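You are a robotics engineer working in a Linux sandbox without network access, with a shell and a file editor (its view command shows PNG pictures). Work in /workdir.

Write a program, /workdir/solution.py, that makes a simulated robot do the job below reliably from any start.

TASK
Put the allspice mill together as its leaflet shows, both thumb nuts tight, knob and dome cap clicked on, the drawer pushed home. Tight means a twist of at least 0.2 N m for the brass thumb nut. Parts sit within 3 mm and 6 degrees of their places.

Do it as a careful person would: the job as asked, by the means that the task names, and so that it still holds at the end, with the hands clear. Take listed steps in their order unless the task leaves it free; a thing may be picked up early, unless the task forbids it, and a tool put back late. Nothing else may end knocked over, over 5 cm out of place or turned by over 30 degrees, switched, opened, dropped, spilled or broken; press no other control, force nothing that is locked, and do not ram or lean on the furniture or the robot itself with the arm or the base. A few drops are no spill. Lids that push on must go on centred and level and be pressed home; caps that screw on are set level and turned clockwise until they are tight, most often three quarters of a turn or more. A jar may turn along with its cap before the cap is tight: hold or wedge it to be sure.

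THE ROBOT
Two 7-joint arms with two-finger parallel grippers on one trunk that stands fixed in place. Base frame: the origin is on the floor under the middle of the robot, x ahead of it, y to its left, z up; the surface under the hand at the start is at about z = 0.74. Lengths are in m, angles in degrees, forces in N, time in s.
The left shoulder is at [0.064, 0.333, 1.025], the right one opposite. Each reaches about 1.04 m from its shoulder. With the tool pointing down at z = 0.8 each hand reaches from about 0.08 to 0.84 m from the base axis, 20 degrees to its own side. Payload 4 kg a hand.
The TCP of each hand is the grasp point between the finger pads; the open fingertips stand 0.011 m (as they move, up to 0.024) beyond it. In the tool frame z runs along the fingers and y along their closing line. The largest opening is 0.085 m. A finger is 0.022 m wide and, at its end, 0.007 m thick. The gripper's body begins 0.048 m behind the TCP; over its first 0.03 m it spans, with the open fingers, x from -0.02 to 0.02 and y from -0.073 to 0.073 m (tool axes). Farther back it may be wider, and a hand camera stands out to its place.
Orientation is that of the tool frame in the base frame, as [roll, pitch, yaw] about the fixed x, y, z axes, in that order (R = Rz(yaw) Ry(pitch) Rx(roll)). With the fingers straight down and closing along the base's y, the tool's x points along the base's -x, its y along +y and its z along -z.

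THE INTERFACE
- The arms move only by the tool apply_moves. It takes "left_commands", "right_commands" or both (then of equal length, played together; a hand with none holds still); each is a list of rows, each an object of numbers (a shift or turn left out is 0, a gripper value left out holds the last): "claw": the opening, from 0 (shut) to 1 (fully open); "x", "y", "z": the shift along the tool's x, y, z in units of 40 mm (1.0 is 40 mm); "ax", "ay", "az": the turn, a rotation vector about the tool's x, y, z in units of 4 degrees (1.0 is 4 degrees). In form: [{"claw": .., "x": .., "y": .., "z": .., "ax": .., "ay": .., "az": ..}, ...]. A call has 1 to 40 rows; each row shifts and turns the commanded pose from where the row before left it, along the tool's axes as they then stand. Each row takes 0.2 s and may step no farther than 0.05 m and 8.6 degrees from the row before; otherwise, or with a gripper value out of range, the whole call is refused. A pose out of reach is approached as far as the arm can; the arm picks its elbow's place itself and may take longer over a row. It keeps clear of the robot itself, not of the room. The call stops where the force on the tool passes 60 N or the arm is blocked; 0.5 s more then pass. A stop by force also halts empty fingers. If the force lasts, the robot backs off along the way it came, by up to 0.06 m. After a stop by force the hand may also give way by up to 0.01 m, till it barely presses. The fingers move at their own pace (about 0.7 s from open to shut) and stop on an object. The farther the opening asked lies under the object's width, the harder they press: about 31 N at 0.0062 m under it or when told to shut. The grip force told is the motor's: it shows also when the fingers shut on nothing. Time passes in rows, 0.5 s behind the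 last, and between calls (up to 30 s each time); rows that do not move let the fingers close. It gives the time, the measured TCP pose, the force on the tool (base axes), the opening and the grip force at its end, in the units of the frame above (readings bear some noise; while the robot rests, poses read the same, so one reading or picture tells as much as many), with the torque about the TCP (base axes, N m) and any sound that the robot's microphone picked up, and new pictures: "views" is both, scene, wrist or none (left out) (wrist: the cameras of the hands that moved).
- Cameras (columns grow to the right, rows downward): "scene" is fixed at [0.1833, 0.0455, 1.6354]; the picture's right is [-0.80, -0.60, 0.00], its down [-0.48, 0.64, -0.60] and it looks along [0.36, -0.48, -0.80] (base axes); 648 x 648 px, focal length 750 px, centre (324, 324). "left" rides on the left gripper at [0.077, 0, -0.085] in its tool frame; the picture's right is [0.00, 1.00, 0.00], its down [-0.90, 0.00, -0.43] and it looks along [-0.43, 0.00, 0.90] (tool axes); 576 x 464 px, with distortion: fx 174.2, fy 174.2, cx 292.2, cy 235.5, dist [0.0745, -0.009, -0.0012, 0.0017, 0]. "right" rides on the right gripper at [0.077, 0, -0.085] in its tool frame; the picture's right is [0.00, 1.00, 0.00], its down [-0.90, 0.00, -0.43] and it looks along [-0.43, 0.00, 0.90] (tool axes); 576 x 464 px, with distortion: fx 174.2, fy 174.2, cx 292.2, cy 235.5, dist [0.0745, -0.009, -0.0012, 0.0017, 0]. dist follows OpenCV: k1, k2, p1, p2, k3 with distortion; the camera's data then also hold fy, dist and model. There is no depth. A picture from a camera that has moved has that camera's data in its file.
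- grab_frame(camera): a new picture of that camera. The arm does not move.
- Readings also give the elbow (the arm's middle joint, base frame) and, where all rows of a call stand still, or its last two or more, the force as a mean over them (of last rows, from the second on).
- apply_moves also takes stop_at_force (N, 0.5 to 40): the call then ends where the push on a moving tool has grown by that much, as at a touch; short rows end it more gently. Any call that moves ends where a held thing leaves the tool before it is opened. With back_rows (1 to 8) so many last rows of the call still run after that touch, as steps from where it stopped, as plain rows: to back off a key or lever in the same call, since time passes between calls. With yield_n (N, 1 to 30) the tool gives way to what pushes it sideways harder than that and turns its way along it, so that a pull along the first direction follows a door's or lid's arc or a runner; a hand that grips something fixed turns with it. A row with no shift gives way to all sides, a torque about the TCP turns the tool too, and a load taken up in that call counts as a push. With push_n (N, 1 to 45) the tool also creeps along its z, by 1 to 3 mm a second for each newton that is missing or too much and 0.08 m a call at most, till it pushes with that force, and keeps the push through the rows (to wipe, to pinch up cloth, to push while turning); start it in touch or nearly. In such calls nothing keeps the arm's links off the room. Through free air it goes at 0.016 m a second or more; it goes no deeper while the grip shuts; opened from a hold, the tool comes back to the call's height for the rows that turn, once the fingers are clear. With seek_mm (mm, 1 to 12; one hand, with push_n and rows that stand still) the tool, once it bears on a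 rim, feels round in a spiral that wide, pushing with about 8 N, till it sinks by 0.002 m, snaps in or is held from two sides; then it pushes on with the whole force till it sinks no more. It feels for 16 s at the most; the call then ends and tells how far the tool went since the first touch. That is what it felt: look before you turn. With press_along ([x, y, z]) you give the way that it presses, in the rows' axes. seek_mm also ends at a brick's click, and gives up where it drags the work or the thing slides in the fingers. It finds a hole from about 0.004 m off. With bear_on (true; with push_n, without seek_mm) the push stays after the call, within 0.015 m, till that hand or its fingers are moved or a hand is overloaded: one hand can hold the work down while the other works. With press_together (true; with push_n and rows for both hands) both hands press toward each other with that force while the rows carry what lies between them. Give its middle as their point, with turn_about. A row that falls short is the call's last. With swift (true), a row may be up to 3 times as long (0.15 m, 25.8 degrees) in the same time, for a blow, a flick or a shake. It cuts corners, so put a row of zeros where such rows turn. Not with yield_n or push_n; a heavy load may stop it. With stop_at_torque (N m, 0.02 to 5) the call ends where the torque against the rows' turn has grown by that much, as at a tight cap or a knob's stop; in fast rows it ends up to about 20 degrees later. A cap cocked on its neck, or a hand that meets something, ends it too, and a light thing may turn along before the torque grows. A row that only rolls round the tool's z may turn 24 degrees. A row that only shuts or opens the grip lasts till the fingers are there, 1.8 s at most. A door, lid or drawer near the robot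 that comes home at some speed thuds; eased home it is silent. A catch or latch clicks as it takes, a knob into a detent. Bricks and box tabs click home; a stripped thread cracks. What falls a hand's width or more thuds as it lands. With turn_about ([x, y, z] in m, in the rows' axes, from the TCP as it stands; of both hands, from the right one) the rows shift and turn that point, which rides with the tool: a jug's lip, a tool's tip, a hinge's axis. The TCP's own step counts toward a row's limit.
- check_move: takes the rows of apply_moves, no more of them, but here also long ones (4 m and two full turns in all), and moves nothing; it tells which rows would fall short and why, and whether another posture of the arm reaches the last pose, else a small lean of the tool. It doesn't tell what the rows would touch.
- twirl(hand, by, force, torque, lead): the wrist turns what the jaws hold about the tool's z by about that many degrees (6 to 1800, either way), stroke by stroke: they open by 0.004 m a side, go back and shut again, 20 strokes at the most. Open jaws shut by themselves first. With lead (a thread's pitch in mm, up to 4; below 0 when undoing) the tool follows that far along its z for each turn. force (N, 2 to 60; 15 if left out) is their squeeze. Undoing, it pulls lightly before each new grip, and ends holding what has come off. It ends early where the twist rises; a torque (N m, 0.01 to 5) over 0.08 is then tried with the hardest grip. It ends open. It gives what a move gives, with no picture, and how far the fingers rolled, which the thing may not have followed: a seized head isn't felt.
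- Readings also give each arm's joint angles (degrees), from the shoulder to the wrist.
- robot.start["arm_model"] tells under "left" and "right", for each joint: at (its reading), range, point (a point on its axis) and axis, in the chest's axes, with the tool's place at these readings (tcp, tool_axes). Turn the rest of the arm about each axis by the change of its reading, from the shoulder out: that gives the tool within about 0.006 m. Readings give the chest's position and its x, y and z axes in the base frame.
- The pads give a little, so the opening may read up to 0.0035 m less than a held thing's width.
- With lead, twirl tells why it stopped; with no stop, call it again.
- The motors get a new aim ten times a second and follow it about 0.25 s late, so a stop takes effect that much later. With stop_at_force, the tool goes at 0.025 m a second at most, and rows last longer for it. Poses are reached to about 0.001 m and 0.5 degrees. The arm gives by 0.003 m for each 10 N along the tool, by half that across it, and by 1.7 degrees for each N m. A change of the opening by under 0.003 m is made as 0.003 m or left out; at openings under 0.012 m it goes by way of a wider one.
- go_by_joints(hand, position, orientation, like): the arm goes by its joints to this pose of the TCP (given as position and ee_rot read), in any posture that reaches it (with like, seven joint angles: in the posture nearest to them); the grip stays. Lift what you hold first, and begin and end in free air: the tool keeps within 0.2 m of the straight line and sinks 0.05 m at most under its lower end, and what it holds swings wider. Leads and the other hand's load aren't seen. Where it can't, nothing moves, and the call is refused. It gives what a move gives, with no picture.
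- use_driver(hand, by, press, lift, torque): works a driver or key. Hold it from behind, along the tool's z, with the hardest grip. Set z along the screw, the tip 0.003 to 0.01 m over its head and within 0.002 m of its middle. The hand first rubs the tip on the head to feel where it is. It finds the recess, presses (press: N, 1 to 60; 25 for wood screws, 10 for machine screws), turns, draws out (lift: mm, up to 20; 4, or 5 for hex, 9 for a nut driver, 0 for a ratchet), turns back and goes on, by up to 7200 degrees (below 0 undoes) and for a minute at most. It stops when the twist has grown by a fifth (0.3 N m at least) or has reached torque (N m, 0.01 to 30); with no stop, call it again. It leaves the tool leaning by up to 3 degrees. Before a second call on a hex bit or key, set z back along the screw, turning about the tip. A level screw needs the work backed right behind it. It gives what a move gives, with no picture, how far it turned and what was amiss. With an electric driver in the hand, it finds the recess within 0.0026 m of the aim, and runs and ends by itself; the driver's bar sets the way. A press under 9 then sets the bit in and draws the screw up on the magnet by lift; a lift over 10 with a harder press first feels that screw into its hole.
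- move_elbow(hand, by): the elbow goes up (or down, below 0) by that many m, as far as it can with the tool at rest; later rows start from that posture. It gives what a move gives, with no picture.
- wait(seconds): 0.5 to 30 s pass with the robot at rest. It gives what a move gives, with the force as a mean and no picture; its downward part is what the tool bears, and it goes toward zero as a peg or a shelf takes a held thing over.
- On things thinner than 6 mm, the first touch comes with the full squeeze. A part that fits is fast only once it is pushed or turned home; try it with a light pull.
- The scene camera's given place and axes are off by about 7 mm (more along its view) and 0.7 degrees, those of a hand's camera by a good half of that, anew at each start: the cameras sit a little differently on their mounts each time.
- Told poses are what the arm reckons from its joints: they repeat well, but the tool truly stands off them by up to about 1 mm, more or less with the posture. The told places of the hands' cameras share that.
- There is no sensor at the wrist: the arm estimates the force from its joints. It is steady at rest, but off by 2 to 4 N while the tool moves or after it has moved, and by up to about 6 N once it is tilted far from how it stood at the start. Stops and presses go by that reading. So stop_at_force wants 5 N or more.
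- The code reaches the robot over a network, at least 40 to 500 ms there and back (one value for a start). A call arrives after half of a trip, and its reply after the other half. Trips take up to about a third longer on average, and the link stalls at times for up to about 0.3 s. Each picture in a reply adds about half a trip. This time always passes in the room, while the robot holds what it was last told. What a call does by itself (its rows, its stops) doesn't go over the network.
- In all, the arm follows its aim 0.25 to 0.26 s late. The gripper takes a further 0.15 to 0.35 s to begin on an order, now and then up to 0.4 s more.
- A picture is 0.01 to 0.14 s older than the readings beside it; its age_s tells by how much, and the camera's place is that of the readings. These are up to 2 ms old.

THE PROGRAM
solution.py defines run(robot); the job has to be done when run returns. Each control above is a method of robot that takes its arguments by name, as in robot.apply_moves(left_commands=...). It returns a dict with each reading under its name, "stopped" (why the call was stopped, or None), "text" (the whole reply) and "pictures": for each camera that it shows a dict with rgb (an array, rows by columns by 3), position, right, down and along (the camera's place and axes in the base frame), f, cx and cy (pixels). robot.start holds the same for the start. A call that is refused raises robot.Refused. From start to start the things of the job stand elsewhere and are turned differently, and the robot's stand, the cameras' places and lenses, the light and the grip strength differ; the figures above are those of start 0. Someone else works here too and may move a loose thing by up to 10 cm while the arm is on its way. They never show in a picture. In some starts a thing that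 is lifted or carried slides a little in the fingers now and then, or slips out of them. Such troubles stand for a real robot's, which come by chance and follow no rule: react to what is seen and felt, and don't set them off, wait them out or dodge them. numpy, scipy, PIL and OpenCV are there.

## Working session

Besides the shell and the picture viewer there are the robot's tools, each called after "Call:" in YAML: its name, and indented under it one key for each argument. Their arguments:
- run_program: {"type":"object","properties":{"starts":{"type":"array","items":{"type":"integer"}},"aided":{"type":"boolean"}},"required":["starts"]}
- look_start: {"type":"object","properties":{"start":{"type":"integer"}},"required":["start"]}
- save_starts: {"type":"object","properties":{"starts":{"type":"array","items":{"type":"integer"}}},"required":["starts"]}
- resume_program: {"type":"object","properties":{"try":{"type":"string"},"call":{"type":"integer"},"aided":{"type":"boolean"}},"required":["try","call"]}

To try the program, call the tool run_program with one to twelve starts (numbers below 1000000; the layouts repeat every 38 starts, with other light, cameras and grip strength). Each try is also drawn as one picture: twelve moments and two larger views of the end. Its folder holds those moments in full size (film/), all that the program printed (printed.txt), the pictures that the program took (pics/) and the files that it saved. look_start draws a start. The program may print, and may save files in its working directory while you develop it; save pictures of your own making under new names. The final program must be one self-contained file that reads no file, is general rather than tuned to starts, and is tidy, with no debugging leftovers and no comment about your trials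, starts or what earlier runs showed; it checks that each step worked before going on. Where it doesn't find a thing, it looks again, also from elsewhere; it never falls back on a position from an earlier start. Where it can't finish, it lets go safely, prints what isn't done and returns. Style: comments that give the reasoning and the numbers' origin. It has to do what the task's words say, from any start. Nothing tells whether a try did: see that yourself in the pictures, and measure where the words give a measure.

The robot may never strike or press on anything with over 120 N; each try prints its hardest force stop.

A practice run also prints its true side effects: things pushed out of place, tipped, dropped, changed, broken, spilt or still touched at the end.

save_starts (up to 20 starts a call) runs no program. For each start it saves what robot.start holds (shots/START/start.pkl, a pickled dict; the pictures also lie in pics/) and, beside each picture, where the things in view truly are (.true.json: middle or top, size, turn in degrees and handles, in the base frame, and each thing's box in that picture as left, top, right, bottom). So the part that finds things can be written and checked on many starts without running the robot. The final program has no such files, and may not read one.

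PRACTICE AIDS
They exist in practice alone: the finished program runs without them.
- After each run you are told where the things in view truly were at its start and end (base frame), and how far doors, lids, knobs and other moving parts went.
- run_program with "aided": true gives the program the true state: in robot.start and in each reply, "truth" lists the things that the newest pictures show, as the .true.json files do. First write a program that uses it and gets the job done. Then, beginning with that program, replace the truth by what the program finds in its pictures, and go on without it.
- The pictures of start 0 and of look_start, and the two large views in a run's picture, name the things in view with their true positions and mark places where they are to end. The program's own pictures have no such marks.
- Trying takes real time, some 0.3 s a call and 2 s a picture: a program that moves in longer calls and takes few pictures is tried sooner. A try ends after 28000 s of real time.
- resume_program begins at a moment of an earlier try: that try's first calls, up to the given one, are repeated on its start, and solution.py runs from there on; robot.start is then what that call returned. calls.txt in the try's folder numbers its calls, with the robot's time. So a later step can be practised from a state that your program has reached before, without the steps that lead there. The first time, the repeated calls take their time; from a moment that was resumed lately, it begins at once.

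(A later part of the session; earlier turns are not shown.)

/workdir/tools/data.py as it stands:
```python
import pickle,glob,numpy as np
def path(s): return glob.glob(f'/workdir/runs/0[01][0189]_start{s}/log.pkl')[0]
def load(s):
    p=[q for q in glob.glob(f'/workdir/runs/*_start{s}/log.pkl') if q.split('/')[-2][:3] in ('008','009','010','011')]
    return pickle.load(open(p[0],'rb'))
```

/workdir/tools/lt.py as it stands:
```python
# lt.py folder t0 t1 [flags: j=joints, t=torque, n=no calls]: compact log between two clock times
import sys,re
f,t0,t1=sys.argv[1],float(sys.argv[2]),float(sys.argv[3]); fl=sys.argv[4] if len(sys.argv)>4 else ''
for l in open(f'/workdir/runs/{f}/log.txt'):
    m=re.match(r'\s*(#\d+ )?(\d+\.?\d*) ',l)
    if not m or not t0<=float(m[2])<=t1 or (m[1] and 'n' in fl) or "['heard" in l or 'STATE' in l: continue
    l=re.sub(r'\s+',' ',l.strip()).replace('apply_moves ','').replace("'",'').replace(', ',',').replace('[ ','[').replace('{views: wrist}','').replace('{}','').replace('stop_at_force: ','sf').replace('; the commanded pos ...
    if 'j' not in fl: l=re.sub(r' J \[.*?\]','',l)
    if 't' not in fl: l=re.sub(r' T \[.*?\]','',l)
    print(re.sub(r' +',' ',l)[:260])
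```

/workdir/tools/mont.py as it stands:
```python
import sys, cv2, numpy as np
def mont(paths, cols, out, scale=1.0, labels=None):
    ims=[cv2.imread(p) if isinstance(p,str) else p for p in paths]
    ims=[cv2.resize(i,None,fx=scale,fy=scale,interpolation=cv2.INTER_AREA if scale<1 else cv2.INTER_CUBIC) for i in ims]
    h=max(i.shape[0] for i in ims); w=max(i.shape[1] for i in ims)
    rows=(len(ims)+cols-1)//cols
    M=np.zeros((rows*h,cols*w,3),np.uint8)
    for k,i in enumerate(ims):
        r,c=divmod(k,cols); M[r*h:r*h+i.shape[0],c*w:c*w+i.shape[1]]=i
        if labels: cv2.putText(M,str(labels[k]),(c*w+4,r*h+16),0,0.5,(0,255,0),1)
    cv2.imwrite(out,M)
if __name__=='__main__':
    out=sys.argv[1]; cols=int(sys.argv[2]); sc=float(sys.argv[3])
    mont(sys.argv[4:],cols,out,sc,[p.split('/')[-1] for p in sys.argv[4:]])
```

```bash
cd /workdir; for x in "64 108 135" "86 100 118" "69 135 160"; do set -- $x; echo == $1; grep -n "left the tool" runs/020_start$1/log.txt | head -2 | cut -c1-60; done; grep -h -B4 -A1 "left the tool" runs/020_start{64,86,69,56}/log.txt | grep -v STATE | cut -c1-420; grep -h SLID runs/020_start*/log.txt | cut -c1-200
```

```text
== 64
60:    #45 129.6 apply_moves n=12  {'views': 'wrist'} -> [ 6
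== 86
47:    #35 101.7 apply_moves n=11  {'views': 'wrist'} -> [ 7
== 69
78:    #57 172.2 apply_moves n=23  {'views': 'wrist'} -> [ 5
122 spot spindle True merit 0.52 moved [-0.2   0.43] 0.0 tool yaw 288 tilt 0 
    #42 124.6 apply_moves n=11  {'stop_at_force': 6} -> [ 661.4 -225.1  854.5] [-179.7, -0.1, 108.7] F [0.4, 0.0, 0.5] T [-0.07, -0.05, 0.08] w 0.0244 0.1 J [  0  53 -22  63  19  68  88] 
    #43 126.2 apply_moves n=5  {'stop_at_force': 6} -> [ 660.9 -224.4  839. ] [179.9, -0.3, 108.2] F [-1.1, 0.2, 1.1] T [0.15, -0.22, 0.03] w 0.0244 0.1 J [  0  53 -22  64  19  65  87] 
    #44 127.6 apply_moves n=1 claw=0 {} -> [ 660.8 -224.5  840.1] [179.9, -0.3, 108.2] F [-1.22, 0.52, 0.71] T [0.05, -0.21, -0.01] w 0.008 20.4 J [  0  53 -22  64  19  65  87] 
    #45 129.6 apply_moves n=12  {'views': 'wrist'} -> [ 654.7 -289.3  982.9] [179.8, -0.3, 108.2] F [-0.1, 1.2, 1.8] T [-0.17, -0.08, 0.0] w 0.0 14.9 J [ -6  45 -23  55  16  83  95] heard: thud | stopped in row 8: the held thing left the tool; the commanded pose is now the measured one
129.6 ['heard: thud']
--
94 spot spindle True merit 0.50 moved [-0.02  0.14] -0.0 tool yaw 133 tilt -0 
    #32 96.9 apply_moves n=11  {'stop_at_force': 6} -> [ 706.8 -218.   855.7] [-179.9, 0.1, -47.1] F [-0.7, 0.1, -0.8] T [0.03, -0.06, 0.2] w 0.0239 0.1 J [ 26  62  47  50 -41  81 -38] 
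    #33 98.6 apply_moves n=5  {'stop_at_force': 6} -> [ 707.  -219.1  839.1] [-179.9, 0.1, -47.1] F [-0.4, -0.3, -1.0] T [0.01, -0.04, 0.3] w 0.0239 0.2 J [ 26  63  46  51 -41  79 -38] 
    #34 100.1 apply_moves n=1 claw=0 {} -> [ 707.  -219.1  839.3] [-179.9, 0.1, -47.1] F [-0.13, -0.23, -1.02] T [0.03, -0.03, 0.29] w 0.008 36.0 J [ 26  63  46  51 -41  79 -38] 
    #35 101.7 apply_moves n=11  {'views': 'wrist'} -> [ 706.7 -219.   981.2] [-180.0, 0.0, -47.1] F [-1.4, -0.4, -0.3] T [0.12, -0.11, 0.17] w 0.0 27.5 J [ 21  57  48  33 -39  98 -44] stopped in row 5: the held thing left the tool; the commanded pose is now the measured one
102 TROUBLE the spindle slipped out of the fingers
--
162 spot hopper True merit 0.72 moved [0.4  0.23] 0.0 tool yaw 90 tilt -0 
    #54 164.5 apply_moves n=11  {'stop_at_force': 6} -> [ 447.9 -146.3  814.5] [-179.9, -0.1, -90.0] F [0.9, -1.0, 2.1] T [0.23, 0.15, 0.11] w 0.0727 0.1 J [ 40  35  21 109 -19  40 -98] 
    #55 166.2 apply_moves n=5  {'stop_at_force': 6} -> [ 448.5 -147.1  799. ] [179.9, 0.3, -90.0] F [-0.9, -0.3, 2.6] T [0.2, -0.08, 0.01] w 0.0727 0.1 J [ 38  37  20 109 -20  37 -96] 
    #56 167.4 apply_moves n=1 claw=47 {} -> [ 448.5 -147.1  799.3] [179.9, 0.3, -90.0] F [-0.94, -0.21, 2.67] T [0.14, -0.17, 0.02] w 0.0563 31.6 J [ 38  37  20 109 -20  37 -96] 
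    #57 172.2 apply_moves n=23  {'views': 'wrist'} -> [ 538.2 -681.4 1000.9] [-180.0, 0.6, -57.4] F [-0.4, 1.0, 1.4] T [-0.04, 0.07, -0.07] w 0.0468 0.1 J [-26  43  26  53 -18  88 -11] heard: thud | stopped in row 21: the held thing left the tool; the commanded pose is now the measured one
172.2 ['heard: thud']
--
485 spot nut True merit 0.83 moved [-0.   -0.23] 0.0 tool yaw 135 tilt -10 
    #112 488.3 apply_moves n=11  {'stop_at_force': 6} -> [ 696.6 -695.7  781.7] [-179.8, -10.1, -45.0] F [-0.3, -0.9, 1.0] T [0.02, -0.15, -0.17] w 0.0424 0.1 J [-24  67  17  44 -15  61 -10] 
    #113 490.0 apply_moves n=5  {'stop_at_force': 6} -> [ 697.5 -695.2  767.7] [179.7, -10.2, -44.9] F [0.9, -1.4, 1.0] T [0.14, -0.06, -0.12] w 0.0424 0.0 J [-23  68  17  44 -15  60 -10] 
    #114 491.4 apply_moves n=1 claw=16 {} -> [ 697.9 -695.9  767.2] [179.7, -10.2, -44.9] F [1.21, -1.36, 0.68] T [0.11, -0.02, -0.11] w 0.026 31.8 J [-23  68  17  44 -15  60 -10] 
    #115 493.2 apply_moves n=14  {'views': 'wrist'} -> [ 695.2 -695.2  959.4] [179.7, -10.2, -44.9] F [-0.4, -1.9, 2.3] T [0.44, -0.16, -0.02] w 0.0163 0.1 J [-25  61  18  23 -13  87 -12] stopped in row 6: the held thing left the tool; the commanded pose is now the measured one
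493 TROUBLE the nut slipped out of the fingers
561 hold nut 1 kept [-0.1  0.  -0.1] slid [-3.9  7.1 -4. ] gain 0.05 w 25.2 yaw 168 tilt -10 TRUE [-1.7  0.   1.4] tilt 179 (thought 0) SLID
244 hold nut 1 kept [1.9 0.2 0.6] slid [ 1.6  1.3 -1.9] gain 0.01 w 26.1 yaw 64 tilt 0 TRUE [ 2.9 -0.5  0.1] tilt 1 (thought 0) SLID
857 hold drawer 1 kept [ 0.5 -0.   0.5] slid [-0.6 -0.3 -9.1] gain 0.43 w 58.0 yaw 184 tilt -0 TRUE [-1.2  0.2 -5.2] tilt 9 (thought 0) SLID
860 hold drawer 2 kept [ 1.1 -0.2 -0.3] slid [-0.5 -0.3 -9.1] gain 0.15 w 58.0 yaw 184 tilt 0 TRUE [  1.7   0.3 -12.8] tilt 24 (thought 0) SLID
864 hold drawer 1 kept [ 1.   0.1 -0.9] slid [ -0.2   4.3 -11.2] gain 0.18 w 58.0 yaw 183 tilt -9 TRUE [  1.2  -0.1 -13.5] tilt 15 (thought 9) SLID
867 hold drawer 2 kept [-0.2 -0.1 -0.2] slid [ -3.    7.  -11.8] gain 0.13 w 58.0 yaw 184 tilt -9 TRUE [  4.3  -0.1 -18.4] tilt 24 (thought 9) SLID
910 hold drawer 1 kept [-0.6  0.   0.4] slid [ -3.6   5.6 -10.3] gain 0.19 w 58.0 yaw 184 tilt -12 TRUE [  0.5  -0.6 -11. ] tilt 7 (thought 12) SLID
913 hold drawer 2 kept [-0.4 -0.1  0.4] slid [ -0.2   1.9 -11.2] gain 0.14 w 58.0 yaw 184 tilt -11 TRUE [  2.3   0.  -15.7] tilt 17 (thought 11) SLID
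973 hold drawer 1 kept [-0.3  0.1  0. ] slid [ -0.1   7.4 -11.2] gain 0.26 w 58.0 yaw 184 tilt -11 TRUE [  3.4  -0.1 -13.6] tilt 15 (thought 11) SLID
976 hold drawer 2 kept [-0.3  0.1  0.2] slid [ -2.1   9.1 -12.3] gain 0.20 w 58.0 yaw 184 tilt -11 TRUE [  6.2  -0.2 -18.2] tilt 24 (thought 11) SLID
1027 hold drawer 1 kept [ 0.1  0.  -0.1] slid [  1.6  10.4 -11.9] gain 0.18 w 58.0 yaw 23 tilt -13 TRUE [ 11.2  -0.7 -23.2] tilt 35 (thought 13) SLID
1028 hold drawer 2 kept [ 0.   0.1 -0.1] slid [  3.1   9.  -11. ] gain 0.22 w 58.0 yaw 23 tilt -13 TRUE [ 11.   -0.7 -23.5] tilt 35 (thought 13) SLID
1050 hold drawer 1 kept [-0.9 -0.1 -0.2] slid [-2.8 -0.7 -8.6] gain 0.17 w 58.0 yaw 184 tilt -1 TRUE [-3.1  0.5 -5.7] tilt 8 (thought 0) SLID
1053 hold drawer 2 kept [-0.8 -0.2 -0.1] slid [-2.7 -0.9 -8.6] gain 0.08 w 58.0 yaw 184 tilt -0 TRUE [ -0.6   0.1 -13.3] tilt 24 (thought 0) SLID
1058 hold drawer 1 kept [-0.1  0.   0.2] slid [ -3.3   4.7 -10.9] gain 0.14 w 58.0 yaw 184 tilt -9 TRUE [ -1.3   0.  -13.5] tilt 16 (thought 8) SLID
1061 hold drawer 2 kept [-0.2  0.  -0. ] slid [ -1.3   2.7 -11. ] gain 0.05 w 58.0 yaw 184 tilt -8 TRUE [  1.2   0.8 -17.1] tilt 23 (thought 8) SLID
1065 hold drawer 1 kept [-0.  -0.  -0.1] slid [-3.4 10.5 -5.1] gain 0.16 w 58.0 yaw 184 tilt -0 TRUE [  1.3   0.1 -17.7] tilt 32 (thought 0) SLID
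1068 hold drawer 2 kept [-0.1  0.  -0.1] slid [-2.5 10.2 -3.1] gain 0.17 w 58.0 yaw 184 tilt -1 TRUE [  1.5   0.6 -17.7] tilt 31 (thought 0) SLID
1104 hold drawer 1 kept [ 0.1 -0.2 -0.2] slid [ 1.2  9.9 -5.8] gain 0.23 w 58.0 yaw 184 tilt -3 TRUE [  8.2   0.2 -24. ] tilt 46 (thought 3) SLID
1106 hold drawer 2 kept [ 0.2 -0.3 -0.2] slid [ 1.1 10.2 -5.2] gain 0.22 w 58.0 yaw 184 tilt -3 TRUE [  8.1   0.6 -23.8] tilt 45 (thought 3) SLID
1138 hold drawer 1 kept [ 0.4 -0.2 -0.1] slid [ 1.4 11.4 -8. ] gain 0.17 w 58.0 yaw 184 tilt -5 TRUE [  9.6   0.  -25.1] tilt 46 (thought 5) SLID
1141 hold drawer 2 kept [ 0.5 -0.2 -0.2] slid [  1.7   9.8 -11.3] gain 0.16 w 58.0 yaw 184 tilt -6 TRUE [ 10.   -0.2 -24.4] tilt 45 (thought 5) SLID
1146 hold drawer 1 kept [ 0.4 -0.  -0.2] slid [  1.2  10.2 -11.2] gain 0.19 w 58.0 yaw 184 tilt -11 TRUE [  9.8   0.8 -24.7] tilt 40 (thought 11) SLID
1149 hold drawer 2 kept [ 0.3 -0.2 -0.1] slid [  1.6  10.2 -10. ] gain 0.19 w 58.0 yaw 184 tilt -11 TRUE [  9.9  -0.  -24.9] tilt 40 (thought 11) SLID
1186 hold drawer 1 kept [ 0.1 -0.  -0.1] slid [ 1.   9.4 -4.5] gain 0.20 w 58.0 yaw 21 tilt -10 TRUE [  9.4   0.  -25.3] tilt 41 (thought 10) SLID
1188 hold drawer 2 kept [ 0.2 -0.1 -0.2] slid [ 1.   9.5 -4.5] gain 0.21 w 58.0 yaw 22 tilt -10 TRUE [  9.2  -0.5 -24.8] tilt 41 (thought 10) SLID
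1263 hold drawer 1 kept [ 0.1  0.  -0.2] slid [ -1.8  -0.1 -12.4] gain 0.27 w 58.0 yaw 183 tilt 0 TRUE [-2.2  0.7 -9.7] tilt 16 (thought 0) SLID
1266 hold drawer 2 kept [ 0.1  0.1 -0.2] slid [ -1.4  -0.1 -11.3] gain 0.13 w 58.0 yaw 183 tilt 1 TRUE [ -0.    1.3 -14.4] tilt 27 (thought 0) SLID
1270 hold drawer 1 kept [ 0.3  0.  -0.1] slid [ -3.8   6.3 -13. ] gain 0.10 w 58.0 yaw 183 tilt -11 TRUE [ -0.3   0.5 -15.2] tilt 15 (thought 11) SLID
1273 hold drawer 2 kept [ 0.3 -0.  -0.2] slid [ -5.3   8.4 -11. ] gain 0.05 w 58.0 yaw 183 tilt -11 TRUE [  2.7   0.3 -19.9] tilt 24 (thought 11) SLID
1278 hold drawer 1 kept [ 0.  -0.  -0.3] slid [-0.6  8.7 -9.5] gain 0.18 w 58.0 yaw 183 tilt 0 TRUE [  2.9   1.1 -19. ] tilt 36 (thought 0) SLID
1281 hold drawer 2 kept [ 0.2 -0.1 -0.3] slid [ -0.9   8.7 -10.6] gain 0.18 w 58.0 yaw 183 tilt 0 TRUE [  2.8   0.5 -19.5] tilt 36 (thought 0) SLID
1338 hold drawer 1 kept [0.1 0.1 0.4] slid [ 0.9  9.3 -9.1] gain 0.20 w 58.0 yaw 183 tilt -10 TRUE [  9.7   0.5 -25.1] tilt 40 (thought 11) SLID
1342 hold drawer 2 kept [ 0.   0.  -0.1] slid [ 1.5  9.1 -7.9] gain 0.17 w 58.0 yaw 183 tilt -10 TRUE [  9.4   0.8 -24.3] tilt 40 (thought 11) SLID
1375 hold drawer 1 kept [ 0.  -0.  -0.1] slid [ 1.4  9.1 -8.5] gain 0.20 w 58.0 yaw 184 tilt -7 TRUE [  9.8   0.5 -24.6] tilt 43 (thought 8) SLID
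1378 hold drawer 2 kept [ 0.2 -0.1 -0.3] slid [ 1.4  9.  -8.6] gain 0.19 w 58.0 yaw 184 tilt -8 TRUE [  9.3   0.3 -24.5] tilt 42 (thought 8) SLID
1436 hold drawer 1 kept [-0.  -0.  -0.1] slid [ 1.5  9.3 -5.5] gain 0.21 w 58.0 yaw 22 tilt -8 TRUE [  9.    0.4 -25.2] tilt 42 (thought 9) SLID
1438 hold drawer 2 kept [0.2 0.  0.1] slid [ 1.5  9.4 -5.5] gain 0.25 w 58.0 yaw 22 tilt -8 TRUE [  9.3   0.5 -25. ] tilt 42 (thought 9) SLID
1504 hold drawer 1 kept [-0.3  0.  -0. ] slid [  0.   -1.5 -11.5] gain 0.29 w 58.0 yaw 183 tilt -0 TRUE [-2.6  1.1 -9.8] tilt 17 (thought 1) SLID
1507 hold drawer 2 kept [-0.4 -0.1  0. ] slid [ -0.2  -1.3 -11.6] gain 0.15 w 58.0 yaw 183 tilt 0 TRUE [ -0.7   0.1 -13.9] tilt 25 (thought 0) SLID
1511 hold drawer 1 kept [-0.3  0.   0.7] slid [ -3.7   5.4 -12.5] gain 0.08 w 58.0 yaw 183 tilt -11 TRUE [ -0.8   0.8 -13.9] tilt 14 (thought 12) SLID
1514 hold drawer 2 kept [-0.1 -0.   0.6] slid [-5.   8.4 -6.6] gain 0.05 w 58.0 yaw 183 tilt -11 TRUE [  3.3   0.4 -21. ] tilt 27 (thought 11) SLID
1518 hold drawer 1 kept [-0.1  0.  -0.2] slid [ -1.9  10.6 -10.5] gain 0.20 w 58.0 yaw 183 tilt 1 TRUE [  3.2  -0.2 -20.5] tilt 39 (thought 0) SLID
1521 hold drawer 2 kept [ 0.1  0.  -0.3] slid [ -2.8  11.3 -11.3] gain 0.20 w 58.0 yaw 184 tilt 1 TRUE [  2.9   0.3 -20.4] tilt 39 (thought 0) SLID
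1575 hold drawer 1 kept [ 0.3  0.  -0.3] slid [ 0.8 11.3 -8. ] gain 0.17 w 58.0 yaw 183 tilt -11 TRUE [  9.6   0.8 -25. ] tilt 40 (thought 11) SLID
1578 hold drawer 2 kept [0.4 0.1 0.1] slid [ 2.2  9.6 -8.1] gain 0.14 w 58.0 yaw 183 tilt -11 TRUE [  9.9   1.  -25.2] tilt 40 (thought 11) SLID
796 hold knob 1 kept [-0.3 -0.  -0. ] slid [ 0.  -3.8 -9.3] gain 0.24 w 24.6 yaw 113 tilt -10 TRUE [  0.9   0.1 -10.6] tilt 8 (thought 0) SLID
798 hold knob 2 kept [-0.6 -0.  -0.2] slid [ 0.  -3.9 -9.2] gain 0.21 w 24.6 yaw 113 tilt -10 TRUE [ 0.7 -0.8 -9.6] tilt 8 (thought 0) SLID
805 hold knob 1 kept [-0.8 -0.1 -0.1] slid [-0.7 -2.5 -7.7] gain 0.04 w 24.6 yaw 218 tilt -19 TRUE [  1.5  -0.3 -10.6] tilt 17 (thought 9) SLID
806 hold knob 1 kept [-0.5 -0.  -0. ] slid [-1.8 10.8 -5.5] gain 0.07 w 24.6 yaw 218 tilt -10 TRUE [  2.   -0.  -10.3] tilt 8 (thought 0) SLID
808 hold knob 2 kept [-0.7 -0.1 -0.1] slid [ 0.4 -4.7 -8.1] gain 0.11 w 24.6 yaw 218 tilt -10 TRUE [  0.9  -0.  -10.4] tilt 8 (thought 0) SLID
825 hold knob 1 kept [-0.2  0.  -0.1] slid [  0.1 -10.2 -10.4] gain 0.09 w 23.8 yaw 218 tilt -18 TRUE [  3.   -0.2 -18.4] tilt 13 (thought 8) SLID
827 hold knob 2 kept [-0.4  0.  -0.2] slid [  0.5 -10.5  -9.6] gain 0.14 w 23.8 yaw 218 tilt -18 TRUE [  3.2  -0.3 -18.3] tilt 13 (thought 8) SLID
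847 hold knob 1 kept [-0.9 -0.1  0.3] slid [-1.3  4.9 12.6] gain 0.05 w 23.8 yaw 120 tilt -19 TRUE [  3.5   0.  -25. ] tilt 11 (thought 10) SLID
256 hold nut 1 kept [1.6 0.2 0.4] slid [1.4 0.6 0.6] gain 0.00 w 25.7 yaw 116 tilt -0 TRUE [ 2.3 -0.2 -0.7] tilt 1 (thought 0) SLID
1891 hold knob 1 kept [ 0.3  0.  -0. ] slid [-1.7 10.3 -3.1] gain 0.18 w 24.3 yaw 82 tilt -11 TRUE [  7.   -0.2 -12.2] tilt 69 (thought 0) SLID
1893 hold knob 2 kept [ 0.3  0.1 -0.1] slid [-0.6  8.8 -5.8] gain 0.20 w 24.3 yaw 82 tilt -11 TRUE [  7.   -0.1 -12.3] tilt 69 (thought 0) SLID
1896 hold knob 1 kept [-0.1  0.  -0.1] slid [-1.  10.3 -7.2] gain 0.21 w 24.3 yaw 81 tilt -16 TRUE [  6.7   0.3 -12.8] tilt 63 (thought 6) SLID
1898 hold knob 2 kept [-0.6 -0.1 -0.1] slid [-0.2  7.4 -4.4] gain 0.13 w 24.3 yaw 81 tilt -16 TRUE [  7.5   0.3 -12.7] tilt 63 (thought 6) SLID
1913 hold knob 1 kept [1.  0.1 0.3] slid [-0.9  4.   2.4] gain -0.00 w 24.3 yaw 81 tilt -15 TRUE [  8.4   0.  -14.8] tilt 83 (thought 4) SLID
1929 hold knob 1 kept [ 0.2  0.1 -0. ] slid [ 0.6  4.5 -4.7] gain 0.06 w 24.3 yaw 150 tilt -10 TRUE [  9.   -0.3 -16.6] tilt 104 (thought 1) SLID
1931 hold knob 2 kept [-0.1  0.   0. ] slid [ 0.2  4.7 -6.5] gain 0.10 w 24.3 yaw 150 tilt -10 TRUE [  8.8  -0.7 -17. ] tilt 104 (thought 1) SLID
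```

```bash
cd /workdir && python3 - <<'EOF'
import pickle,numpy as np
np.set_printoptions(precision=3,suppress=True,linewidth=200)
b=pickle.load(open('runs/020_start78/bench.pkl','rb'))['start']
m=b['arm_model']['right']
for k,v in m.items(): print(k,np.array(v).round(3).tolist())
print(b['left_joint angles'],b['left_elbow'],b['left_position'],b['left_ee_rot'])
EOF
head -2 runs/020_start78/log.txt | cut -c1-300; grep -h "check_move" -r runs/*/printed.txt runs/*/log.txt 2>/dev/null| head -3 | cut -c1-400; ls runs/020_start64 | head -30; python3 tools/lt.py 020_start76 1300 1354 | tail -16 | cut -c1-170
```

```text
at [21.3, 11.61, 54.91, 87.81, -9.48, 85.45, -146.19]
range [[-175.0, 175.0], [-126.0, 126.0], [-175.0, 175.0], [2.0, 145.0], [-175.0, 175.0], [-117.0, 117.0], [-175.0, 175.0]]
point [[0.06, -0.33, -0.128], [0.062, -0.335, 0.0], [0.104, -0.326, 0.206], [0.147, -0.305, 0.411], [0.323, -0.415, 0.394], [0.41, -0.474, 0.386], [0.411, -0.474, 0.218]]
axis [[0.0, 0.0, 1.0], [-0.363, 0.932, 0.0], [-0.188, -0.073, -0.98], [0.538, 0.827, -0.165], [-0.828, 0.555, 0.078], [0.556, 0.831, -0.0], [-0.001, 0.001, 1.0]]
    #1 3.0 apply_moves n=0  {} -> [ 410.7 -474.1 1100.9] [-179.9, 0.0, 180.0] F [0.0, 0.7, 0.1] T [-0.07, 0.07, 0.03] w 0.0851 0.1 J [  21   12   55   88  -10   85 -146] 
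    #2 6.9 apply_moves n=16 claw=85 {'views': 'wrist'} -> [420.2 -89.7 990.2] [-180.0, -0.1, -90.1] F [1.14, 1.31, -0.46] T [-0.03, 0.11, -0.07] w 0.0851 0.1 J [  51   20   24   93   -9   68 -115] 
bench.pkl
calls.txt
film
film.png
log.txt
pics
printed.txt
solution.py
state20.pkl
state40.pkl
views.pkl
z000_spot_burr.jpg
z001_spot_burr.jpg
z002_spot_burr.jpg
z003_hold_burr.jpg
z004_part_burr.jpg
z005_spot_spindle.jpg
#230 1327.0 n=2 -> [565.9 -367.1 836.7] [-179.6,-20.1,-2.2] F [-1.2,1.0,-0.4] w 0.0741 0.0
1327 box q 0.62 [-0.48 -0.95] -0.16
1327 part drawer q 0.63 [-0.6 -55. 12.7 0. 0. 0. ] truth [600. -369. 772.] foot 752 yaw -92.0 tilt 0
#231 1330.5 n=12 claw=0 -> [513.1 -365.4 831.7] [179.9,-20.1,-1.9] F [-1.7,0.6,-1.4] w 0.0 21.1
#232 1333.7 n=12 {sf6} -> [512.8 -365.9 787.8] [179.8,-20.1,-2.5] F [-0.6,1.3,-0.3] w 0.0 21.0
#233 1337.0 n=13 {sf8} -> [553.7 -368.2 785.2] [-179.5,-19.1,-2.7] F [-5.7,0.8,1.8] w 0.0 15.7
#234 1337.9 n=1 -> [534.4 -367.5 786.6] [-179.5,-19.8,-2.7] F [0.8,2.0,0.2] w 0.0 20.9
#235 1339.2 n=2 -> [533.7 -367.3 846.8] [-179.5,-20.0,-2.7] F [-1.6,1.3,-0.7] w 0.0 21.2
1339 TROUBLE the drawer isnt home
#236 1342.0 n=10 claw=0 -> [512.8 -365.8 833.3] [179.9,-19.7,-1.9] F [-0.1,0.4,0.2] w 0.0 21.1
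#237 1345.4 n=13 {sf6} -> [512. -366.1 786.5] [179.7,-20.1,-2.4] F [-0.4,1.4,0.4] w 0.0 21.2
#238 1349.0 n=13 {sf8} -> [553.1 -368.1 786.3] [-179.8,-19.7,-2.5] F [-1.4,1.8,-1.7] w 0.0 15.8 stopped in row 13: the force on the tool changed by as much as was asked; 
#239 1350.7 n=3 {sf8} -> [553.2 -367.8 786.8] [179.9,-19.6,-2.5] F [-1.1,1.2,-0.6] w 0.0 16.5 stopped in row 3: the force on the tool changed by as much as was asked; the
#240 1352.3 n=1 -> [528.8 -366.9 786.1] [-179.7,-20.2,-2.6] F [0.0,-0.4,0.4] w 0.0 21.2
#241 1353.5 n=2 -> [528.7 -366.9 846.6] [-179.8,-20.3,-2.6] F [1.1,-0.4,-0.5] w 0.0 21.0
1354 end cpu 34Traceback (most recent call last):
  File "<stdin>", line 5, in <module>
numpy._core._exceptions._UFuncOutputCastingError: Cannot cast ufunc 'multiply' output from dtype('float64') to dtype('bool') with casting rule 'same_kind'
```

```bash
cd /workdir && ls runs/020_start64/pics | tail -150 | grep png | head -80 | tr '\n' ' '; cat tools/zm.py tools/viz.py; grep -n "box way\|TROUBLE\|spot" runs/020_start63/log.txt | head -12 | cut -c1-200
```

```text
010_right.png 012_right.png 013_right.png 014_right.png 016_right.png 017_right.png 018_right.png 020_right.png 021_right.png 022_right.png 024_right.png 026_right.png 027_right.png 029_right.png 036_right.png 037_right.png 038_right.png 040_right.png 041_right.png 043_right.png 049_right.png 055_right.png 056_right.png 061_right.png 063_right.png 065_right.png 066_right.png 068_right.png 069_right.png 070_right.png 072_right.png 073_right.png 074_right.png 075_right.png 077_right.png 078_right.png 079_right.png 080_right.png 082_right.png 083_right.png 084_right.png 085_right.png 087_right.png 088_right.png 090_right.png 091_right.png 092_right.png 093_right.png 094_right.png 095_right.png 097_right.png 098_right.png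 099_right.png 100_right.png 101_right.png 102_right.png 104_right.png 105_right.png 106_right.png 107_right.png 109_right.png 110_right.png 111_right.png 112_right.png 113_right.png 114_right.png 115_right.png 117_right.png 118_right.png 119_right.png 120_right.png 121_right.png 122_right.png 123_right.png 125_right.png # montage of debug crops: zm.py cols size glob...
import sys,glob,cv2,numpy as np
cols,size=int(sys.argv[1]),int(sys.argv[2]); fs=[f for g in sys.argv[3:] for f in sorted(glob.glob(g))]
ims=[]
for f in fs:
    im=cv2.resize(cv2.imread(f),(size,size),interpolation=cv2.INTER_AREA); cv2.putText(im,f.split('/')[-2].split('start')[-1],(3,size-5),0,0.4,(0,255,255),1,cv2.LINE_AA); ims.append(im)
while len(ims)%cols: ims.append(ims[0]*0)
cv2.imwrite('/workdir/tmp/m.png',np.vstack([np.hstack(ims[i:i+cols]) for i in range(0,len(ims),cols)])); print(len(fs))
import sys; sys.path.insert(0,'/workdir'); sys.path.insert(0,'/workdir/tools')
import mill
from mill import *
import pickle
from mont import mont
from data import load
np.set_printoptions(precision=2,suppress=True,linewidth=170)
NAMES={'walnut mill box':'box','ring burr':'burr','burr spindle':'spindle','copper hopper':'hopper','iron bridge':'bridge','brass bush':'bush','red grind ring':'ring','steel crank':'crank','catch drawer':'drawer','brass thumb nut':'nut','black dome cap':'cap','walnut crank knob':'knob'}
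def tpose(t):
    n=NAMES[t['name']]; c=np.array(t['centre'])*1000
    T=flat(c[0],c[1],t['foot_top_z'][0]*1000,t['yaw'])
    if n=='crank': T=T@flat(-35.5)
    return n,T
def truths(r): return [tpose(t) for t in r.get('truth') or [] if t['name'] in NAMES]
def calmount(c): return TOLD_MOUNT@pose(np.array(c[:3])*1000,np.degrees(c[3:6]))
def mkview(r,mount=TOLD_MOUNT): return View(r['pictures']['right'],r['right_width']*1000,mount)
def crop(view,uvs,size=300,gamma=0.7,pad=6,cols=((0,255,0),(255,0,255),(255,255,0),(0,0,255)),both=False):
    a=np.vstack(uvs[:1]); lo=a.min(0)-pad; hi=a.max(0)+pad; c=(lo+hi)/2; S=size/(hi-lo).max()
    M=np.array([[S,0,size/2-c[0]*S],[0,S,size/2-c[1]*S]])
    im=cv2.warpAffine(view.rgb[...,::-1].copy(),M,(size,size),flags=cv2.INTER_CUBIC)
    im=(255*(im/255.)**gamma).astype(np.uint8); raw=im.copy()
    for uv,col in zip(uvs,cols):
        for p in uv@M[:,:2].T+M[:,2]:
            if abs(p).max()<5000: cv2.circle(im,(int(round(p[0]*4)),int(round(p[1]*4))),3,col,-1,cv2.LINE_AA,2)
    return np.hstack([raw,im]) if both else im
def kept(path):
    f=open(path+'/views.pkl','rb'); out=[]
    while True:
        try: d=pickle.load(f)
        except EOFError: return out
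        v=View.__new__(View); v.__dict__.update(d['view']); v.rgb=cv2.imdecode(v.rgb,1); d['view']=v; out.append(d)
24:54 box way 0 (array([-80.,  70.]), np.float64(1.0497218667151246e-16)) ['drawer'] cpu 2.2
26:74 spot box True merit 0.66 moved [-0.45 -0.71] -0.1 tool yaw 147 tilt 0 
36:100 TROUBLE the box isn't where it was dragged to
37:100 box way 0 (array([-20.,  30.]), np.float64(-9.641854018492923e-16)) ['drawer'] cpu 0.5
39:106 spot box True merit 0.66 moved [0.73 0.23] -5.7 tool yaw 143 tilt 0 
51:134 spot burr False merit -0.23 moved [0. 0.] 0.0 tool yaw 190 tilt -10 truth [ 720. -722.  750.] foot 740 yaw -172.0 tilt 0
56:152 spot burr True merit 0.71 moved [ 0.32 -0.58] 0.0 tool yaw 197 tilt -30 
74:173 spot spindle True merit 0.58 moved [0.62 1.09] -0.0 tool yaw 160 tilt -10 
92:195 spot hopper True merit 0.82 moved [0.01 0.35] 0.0 tool yaw 75 tilt -0 
110:219 spot bridge True merit 0.80 moved [-0.62  0.02] 0.0 tool yaw 85 tilt 0 
129:246 spot nut True merit 0.82 moved [1.36 1.18] 0.0 tool yaw 45 tilt -0 
169:527 spot nut True merit 0.79 moved [0.71 0.26] 0.0 tool yaw 45 tilt -0 
```

```bash
cd /workdir && python3 - <<'EOF'
import cv2,numpy as np,json
fs=['runs/020_start64/pics/%03d_right.png'%i for i in (43,55,56,61)]
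ims=[cv2.imread(f) for f in fs]
cv2.imwrite('tmp/a.png',np.vstack([np.hstack(ims[:2]),np.hstack(ims[2:])]))
import pickle
b=pickle.load(open('runs/020_start78/bench.pkl','rb'))['start']
print(b['left_joint angles'],b['left_elbow'],b['left_position'],b['left_ee_rot'])
print({k:v for k,v in b['arm_model']['right'].items() if k not in('at','range','point','axis')})
EOF
```

```text
[32.9, 23.7, -20.1, 84.3, 8.3, 73.4, 126.2] [0.2029, 0.2441, 1.411] [0.3764, -0.0033, 1.0132] [-180.0, 0.1, -180.0]
{'slides': [False, False, False, False, False, False, False], 'tcp': [0.4108, -0.4741, 0.076], 'tool_axes': [[-1.0, 0.0, -0.0007], [0.0, 1.0, -0.001], [0.0007, -0.001, -1.0]]}
```

View /workdir/tmp/a.png

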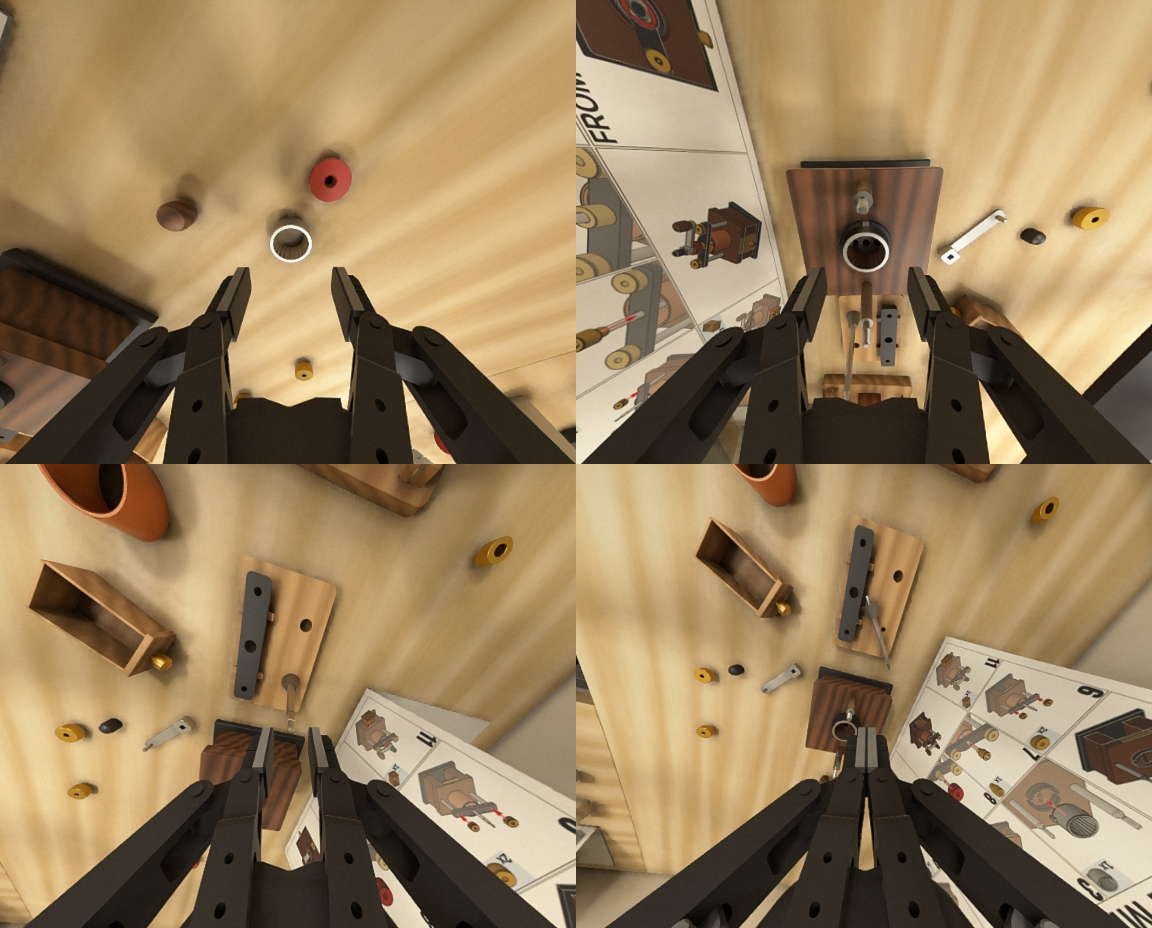

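```bash
cd /workdir && for s in 60 62 76 84 89 90; do echo == $s; grep -h "part crank\|sink knob\|part knob\|hold knob\|sink cap\|part cap" runs/020_start$s/log.txt | head -8 | sed 's/ \+/ /g' | cut -c1-150; done; echo; grep -h "^[0-9]* sink" runs/020_start*/log.txt | awk '{k=$3" "$4; n[k]++; c[k]=c[k]" "$6} END{for(k in n) print k,c[k]}' | sort; python3 - <<'EOF'
import pickle,glob,numpy as np
out=[]
for f in sorted(glob.glob('/workdir/runs/0[12]*/bench.pkl')):
    b=pickle.load(open(f,'rb')); B=b['parts'][0][1]; c=b['clutter']; c=c[c[:,2]>740+205]
    if len(c): out.append((f.split('/')[3][4:], int(min(np.hypot(*(c[:,:2]-(B[:2,3]+s*52*B[:2,0])).T).min() for s in(-1,1)))))
print(sorted(out,key=lambda o:o[1])[:10],len(out))
EOF
```

```text
== 60
770 part crank q 0.64 [ -0.5 0. 149.8 0. 4.7 0.4] truth [ 606. -255. 896.] foot 883 yaw 94.0 tilt 5
782 hold knob 1 kept [ 0.9 -0. 0.3] slid [ 1.3 -0.5 0.3] gain -0.02 w 24.9 yaw 64 tilt -0 TRUE [ 0.9 0.1 -0.5] tilt 0 (thought 0)
786 sink knob True calls 3 off (box frame) [ 0.6 -0.9 1.4]
795 part knob q 0.74 [ 72.7 0.2 148.6 -0. -0. -90. ] truth [ 604. -218. 903.] foot 887 yaw 71.0 tilt 6
807 part crank q 0.55 [ 0.5 0.1 149.7 0. 6. 0.9] truth [ 606. -255. 896.] foot 882 yaw 94.0 tilt 6
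811 sink cap True calls 3 off (box frame) [-1.3 -0.2 1.1]
817 part cap q 0.75 [ 0.5 0.1 164. -0. -0. -90. ] truth [ 608. -291. 913.] foot 904 yaw -175.0 tilt 1
== 62
764 part crank q 0.63 [ 1. 0.1 149.9 0. -1.3 -0.2] truth [ 464. -215. 896.] foot 883 yaw 38.0 tilt 5
782 hold knob 1 kept [0.8 0.1 0.2] slid [0.5 0.6 0.6] gain 0.00 w 24.2 yaw 113 tilt -10 TRUE [ 0.4 -0.6 -0.1] tilt 0 (thought 0)
786 sink knob True calls 3 off (box frame) [-0.4 -1. -1.4]
796 hold knob 1 kept [-0.3 -0. -0. ] slid [ 0. -3.8 -9.3] gain 0.24 w 24.6 yaw 113 tilt -10 TRUE [ 0.9 0.1 -10.6] tilt 8 (thought 0) SLID
798 hold knob 2 kept [-0.6 -0. -0.2] slid [ 0. -3.9 -9.2] gain 0.21 w 24.6 yaw 113 tilt -10 TRUE [ 0.7 -0.8 -9.6] tilt 8 (thought 0) SLID
805 hold knob 1 kept [-0.8 -0.1 -0.1] slid [-0.7 -2.5 -7.7] gain 0.04 w 24.6 yaw 218 tilt -19 TRUE [ 1.5 -0.3 -10.6] tilt 17 (thought 9) SLID
806 hold knob 1 kept [-0.5 -0. -0. ] slid [-1.8 10.8 -5.5] gain 0.07 w 24.6 yaw 218 tilt -10 TRUE [ 2. -0. -10.3] tilt 8 (thought 0) SLID
808 hold knob 2 kept [-0.7 -0.1 -0.1] slid [ 0.4 -4.7 -8.1] gain 0.11 w 24.6 yaw 218 tilt -10 TRUE [ 0.9 -0. -10.4] tilt 8 (thought 0) SLID
== 76
1250 part crank q 0.57 [ -0.1 0.8 149.7 -0. 4.2 4.2] truth [ 656. -408. 897.] foot 883 yaw -88.0 tilt 5
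1264 hold knob 1 kept [-0.2 -0.1 0. ] slid [ 0. -0.3 -0. ] gain 0.01 w 24.9 yaw 133 tilt 0 TRUE [ 0. 0.4 -1.4] tilt 1 (thought 0)
1269 sink knob True calls 3 off (box frame) [0.5 0.3 0. ]
1279 part knob q 0.50 [ 73.1 7.6 149.2 0. 0. 90. ] truth [ 659. -444. 903.] foot 887 yaw 1.0 tilt 7
1292 part crank q 0.71 [ -1.3 -0.1 149.9 -0.1 6.8 5.2] truth [ 656. -407. 896.] foot 882 yaw -87.0 tilt 7
1296 sink cap True calls 3 off (box frame) [-0.5 -0. 1. ]
1302 part cap q 0.55 [ 1. 0. 164. 0. 0. 90.] truth [ 654. -373. 913.] foot 904 yaw 5.0 tilt 1
== 84
1862 part crank q 0.47 [ 0.8 -1. 149.9 -0. -6.3 2.7] truth [ 565. -424. 897.] foot 886 yaw 84.0 tilt 3
1878 hold knob 1 kept [ 0.2 -0. -0.1] slid [ 0.7 -0.7 -1.2] gain 0.00 w 24.9 yaw 82 tilt -11 TRUE [ 0.2 0.2 -0.4] tilt 0 (thought 0)
1882 sink knob True calls 3 off (box frame) [-0.3 0.1 -1.2]
1891 hold knob 1 kept [ 0.3 0. -0. ] slid [-1.7 10.3 -3.1] gain 0.18 w 24.3 yaw 82 tilt -11 TRUE [ 7. -0.2 -12.2] tilt 69 (thought 0) SLID
1893 hold knob 2 kept [ 0.3 0.1 -0.1] slid [-0.6 8.8 -5.8] gain 0.20 w 24.3 yaw 82 tilt -11 TRUE [ 7. -0.1 -12.3] tilt 69 (thought 0) SLID
1896 hold knob 1 kept [-0.1 0. -0.1] slid [-1. 10.3 -7.2] gain 0.21 w 24.3 yaw 81 tilt -16 TRUE [ 6.7 0.3 -12.8] tilt 63 (thought 6) SLID
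1898 hold knob 2 kept [-0.6 -0.1 -0.1] slid [-0.2 7.4 -4.4] gain 0.13 w 24.3 yaw 81 tilt -16 TRUE [ 7.5 0.3 -12.7] tilt 63 (thought 6) SLID
1903 sink knob True calls 3 off (box frame) [ 0. 0.2 -1.1]
== 89
1077 part crank q 0.52 [ 0.1 0. 149.8 0. 0.9 -1.2] truth [ 648. -392. 898.] foot 887 yaw -91.0 tilt 2
1093 hold knob 1 kept [-0.1 0.1 -0.3] slid [-0.5 0.8 -0.3] gain 0.00 w 24.8 yaw 120 tilt -0 TRUE [-0.3 -0.5 -0.7] tilt 1 (thought 0)
1098 sink knob True calls 3 off (box frame) [ 0.6 -0.4 -1.3]
1108 part knob q 0.34 [ 74.2 -0.7 153.5 0. 0. 90. ] truth [ 648. -429. 902.] foot 887 yaw 162.0 tilt 6
1127 part crank q 0.72 [ 0. -0.1 150. 0. 2.7 -0.8] truth [ 648. -392. 896.] foot 882 yaw -91.0 tilt 6
1132 sink cap True calls 3 off (box frame) [-0.6 0.1 0.7]
1138 part cap q 0.65 [ 0.3 -0.5 164. 0. 0. 105. ] truth [ 648. -357. 913.] foot 904 yaw -173.0 tilt 1
== 90
714 part crank q 0.56 [ 3.3 0.5 149.9 -0. -6.3 0.5] truth [ 652. -556. 896.] foot 883 yaw -91.0 tilt 5
726 hold knob 1 kept [-0.2 0.1 -0.1] slid [-0.7 0.8 0.1] gain 0.00 w 24.8 yaw 89 tilt -0 TRUE [ 0.3 -0.7 -1. ] tilt 0 (thought 0)
730 sink knob True calls 3 off (box frame) [-0.6 -0.1 -1.4]
742 part knob q 0.17 [ 72.8 1.1 162.5 0. 0. 135. ] truth [ 650. -593. 903.] foot 887 yaw -127.0 tilt 5
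758 part crank q 0.63 [ 2.3 0.6 150. 0.2 -9.5 -3.4] truth [ 651. -556. 896.] foot 883 yaw -92.0 tilt 5
761 sink cap True calls 3 off (box frame) [0.8 0.5 0.8]
767 part cap q 0.68 [ 0.5 0.8 164. 0. 0. 90. ] truth [ 652. -520. 913.] foot 904 yaw -170.0 tilt 1

bridge True  4 6 4 4 4 6 4 4 6
burr True  5 3 3 4 3 3 3 3 4 3 3 3
bush True  4 5 4 4 6 4 4
cap True  3 3 3 3
crank False  5
crank True  3 3 3 5 3 5
drawer False  5 7 5 6 8 7 7 9 8 7
drawer True  3 3 3 8 3 4 4
hopper True  4 4 4 4 4 4 4 4 4
knob True  3 3 3 3 3 3 3 3 3 3 3 3
nut True  5 3 3 3 4 4 5 3 3 3 3 3 3 3 3 3 3 3 3
ring True  3 3 4 3 3 3 3
spindle True  4 4 4 4 4 4 4 4 4 4
[('start44', 206), ('start8', 208), ('start84', 209), ('start51', 219), ('start89', 220), ('start0', 222), ('start0', 223), ('start0', 223), ('start76', 227), ('start2', 232)] 24
```

```bash
cd /workdir && grep -h "^[0-9]* part" runs/020_start*/log.txt runs/017_start*/log.txt | awk '{c[$3]=c[$3]" "$5} END{for(k in c) print k,c[k]}' | sort | sed 's/0\././g'; for x in "60 782 786" "62 782 786" "76 1264 1269" "84 1878 1882" "89 1093 1098" "90 726 730"; do set -- $x; python3 tools/lt.py 020_start$1 $(($2-1)) $(($3+1)) | grep '^#' | sed 's/.*-> \[[^ ]* [^ ]* \([^ ]*\)\].*F \[[^,]*,[^,]*,\([^]]*\)\].*/z\1 F\2/' | tr '\n' ';'; echo; done
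```

```text
bridge  .66 .75 .68 .67 .60 .74 .64 .68 .62 .72 .71 .62 .72 .62 .73 .60
burr  .77 .79 .79 .77 .81 .75 .77 .77 .77 .79 .78 .79
bush  .76 .81 .82 .76 .73 .75 .74 .70 .74 .79 .82 .80 .75 .74
cap  .75 .55 .65 .68
crank  .64 .55 .63 .57 .71 .47 .52 .72 .56 .63
drawer  .01 .63 .23 .29
hopper  .83 .81 .79 .84 .77 .77 .74 .76 .73
knob  .74 .50 .34 .17
nut  .75 .57 .81 .86 .77 .84 .91 .83 .83 .85 .79 .79 .88 .84 .85 .77 .88 .81
ring  .77 .90 .76 .48 .74 .74 .57 .76 .51 .76 .71 .74 .60 .53
spindle  .47 .40 .47 .47 .42 .44 .40 .38 .39 .32
#168 782.4 n=15 -> [603.5 -219.1 966. ] [-179.9,0.0,-116.3] F [0.52,0.24,0.11] w 0.0249 31.9;z947.8 F0.3;#170 784.5 n=3 {sf6} -> [604.4 -217.4 938. ] [179.9,0.4,-116.4] F [0.5,0.7,0.5] w 0.0249 31.8;z923.2 F4.2;
z966.7 F-1.76;#158 782.9 n=1 -> [492.5 -194.6 955. ] [180.0,-9.7,-66.7] F [0.9,1.7,-1.3] w 0.0242 42.3;z946.5 F-2.0;z927.9 F-2.9;
#200 1264.2 n=12 -> [652.4 -444.9 966. ] [-179.9,0.0,-47.2] F [-0.26,1.88,-0.08] w 0.0249 23.7;z947.1 F-1.0;z939.5 F0.6;z921.6 F3.3;
z967.2 F1.37;z960.4 F0.3;z952.5 F1.3;z933.9 F0.9;
z967.7 F1.15;z952.9 F0.9;z943.6 F1.4;z925.3 F2.4;
#155 726.2 n=14 -> [650.2 -590.8 966. ] [-179.8,-0.4,-90.8] F [-0.71,-0.18,0.74] w 0.0248 32.2;z961.3 F1.5;z951.4 F2.8;z933.5 F0.8;
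```

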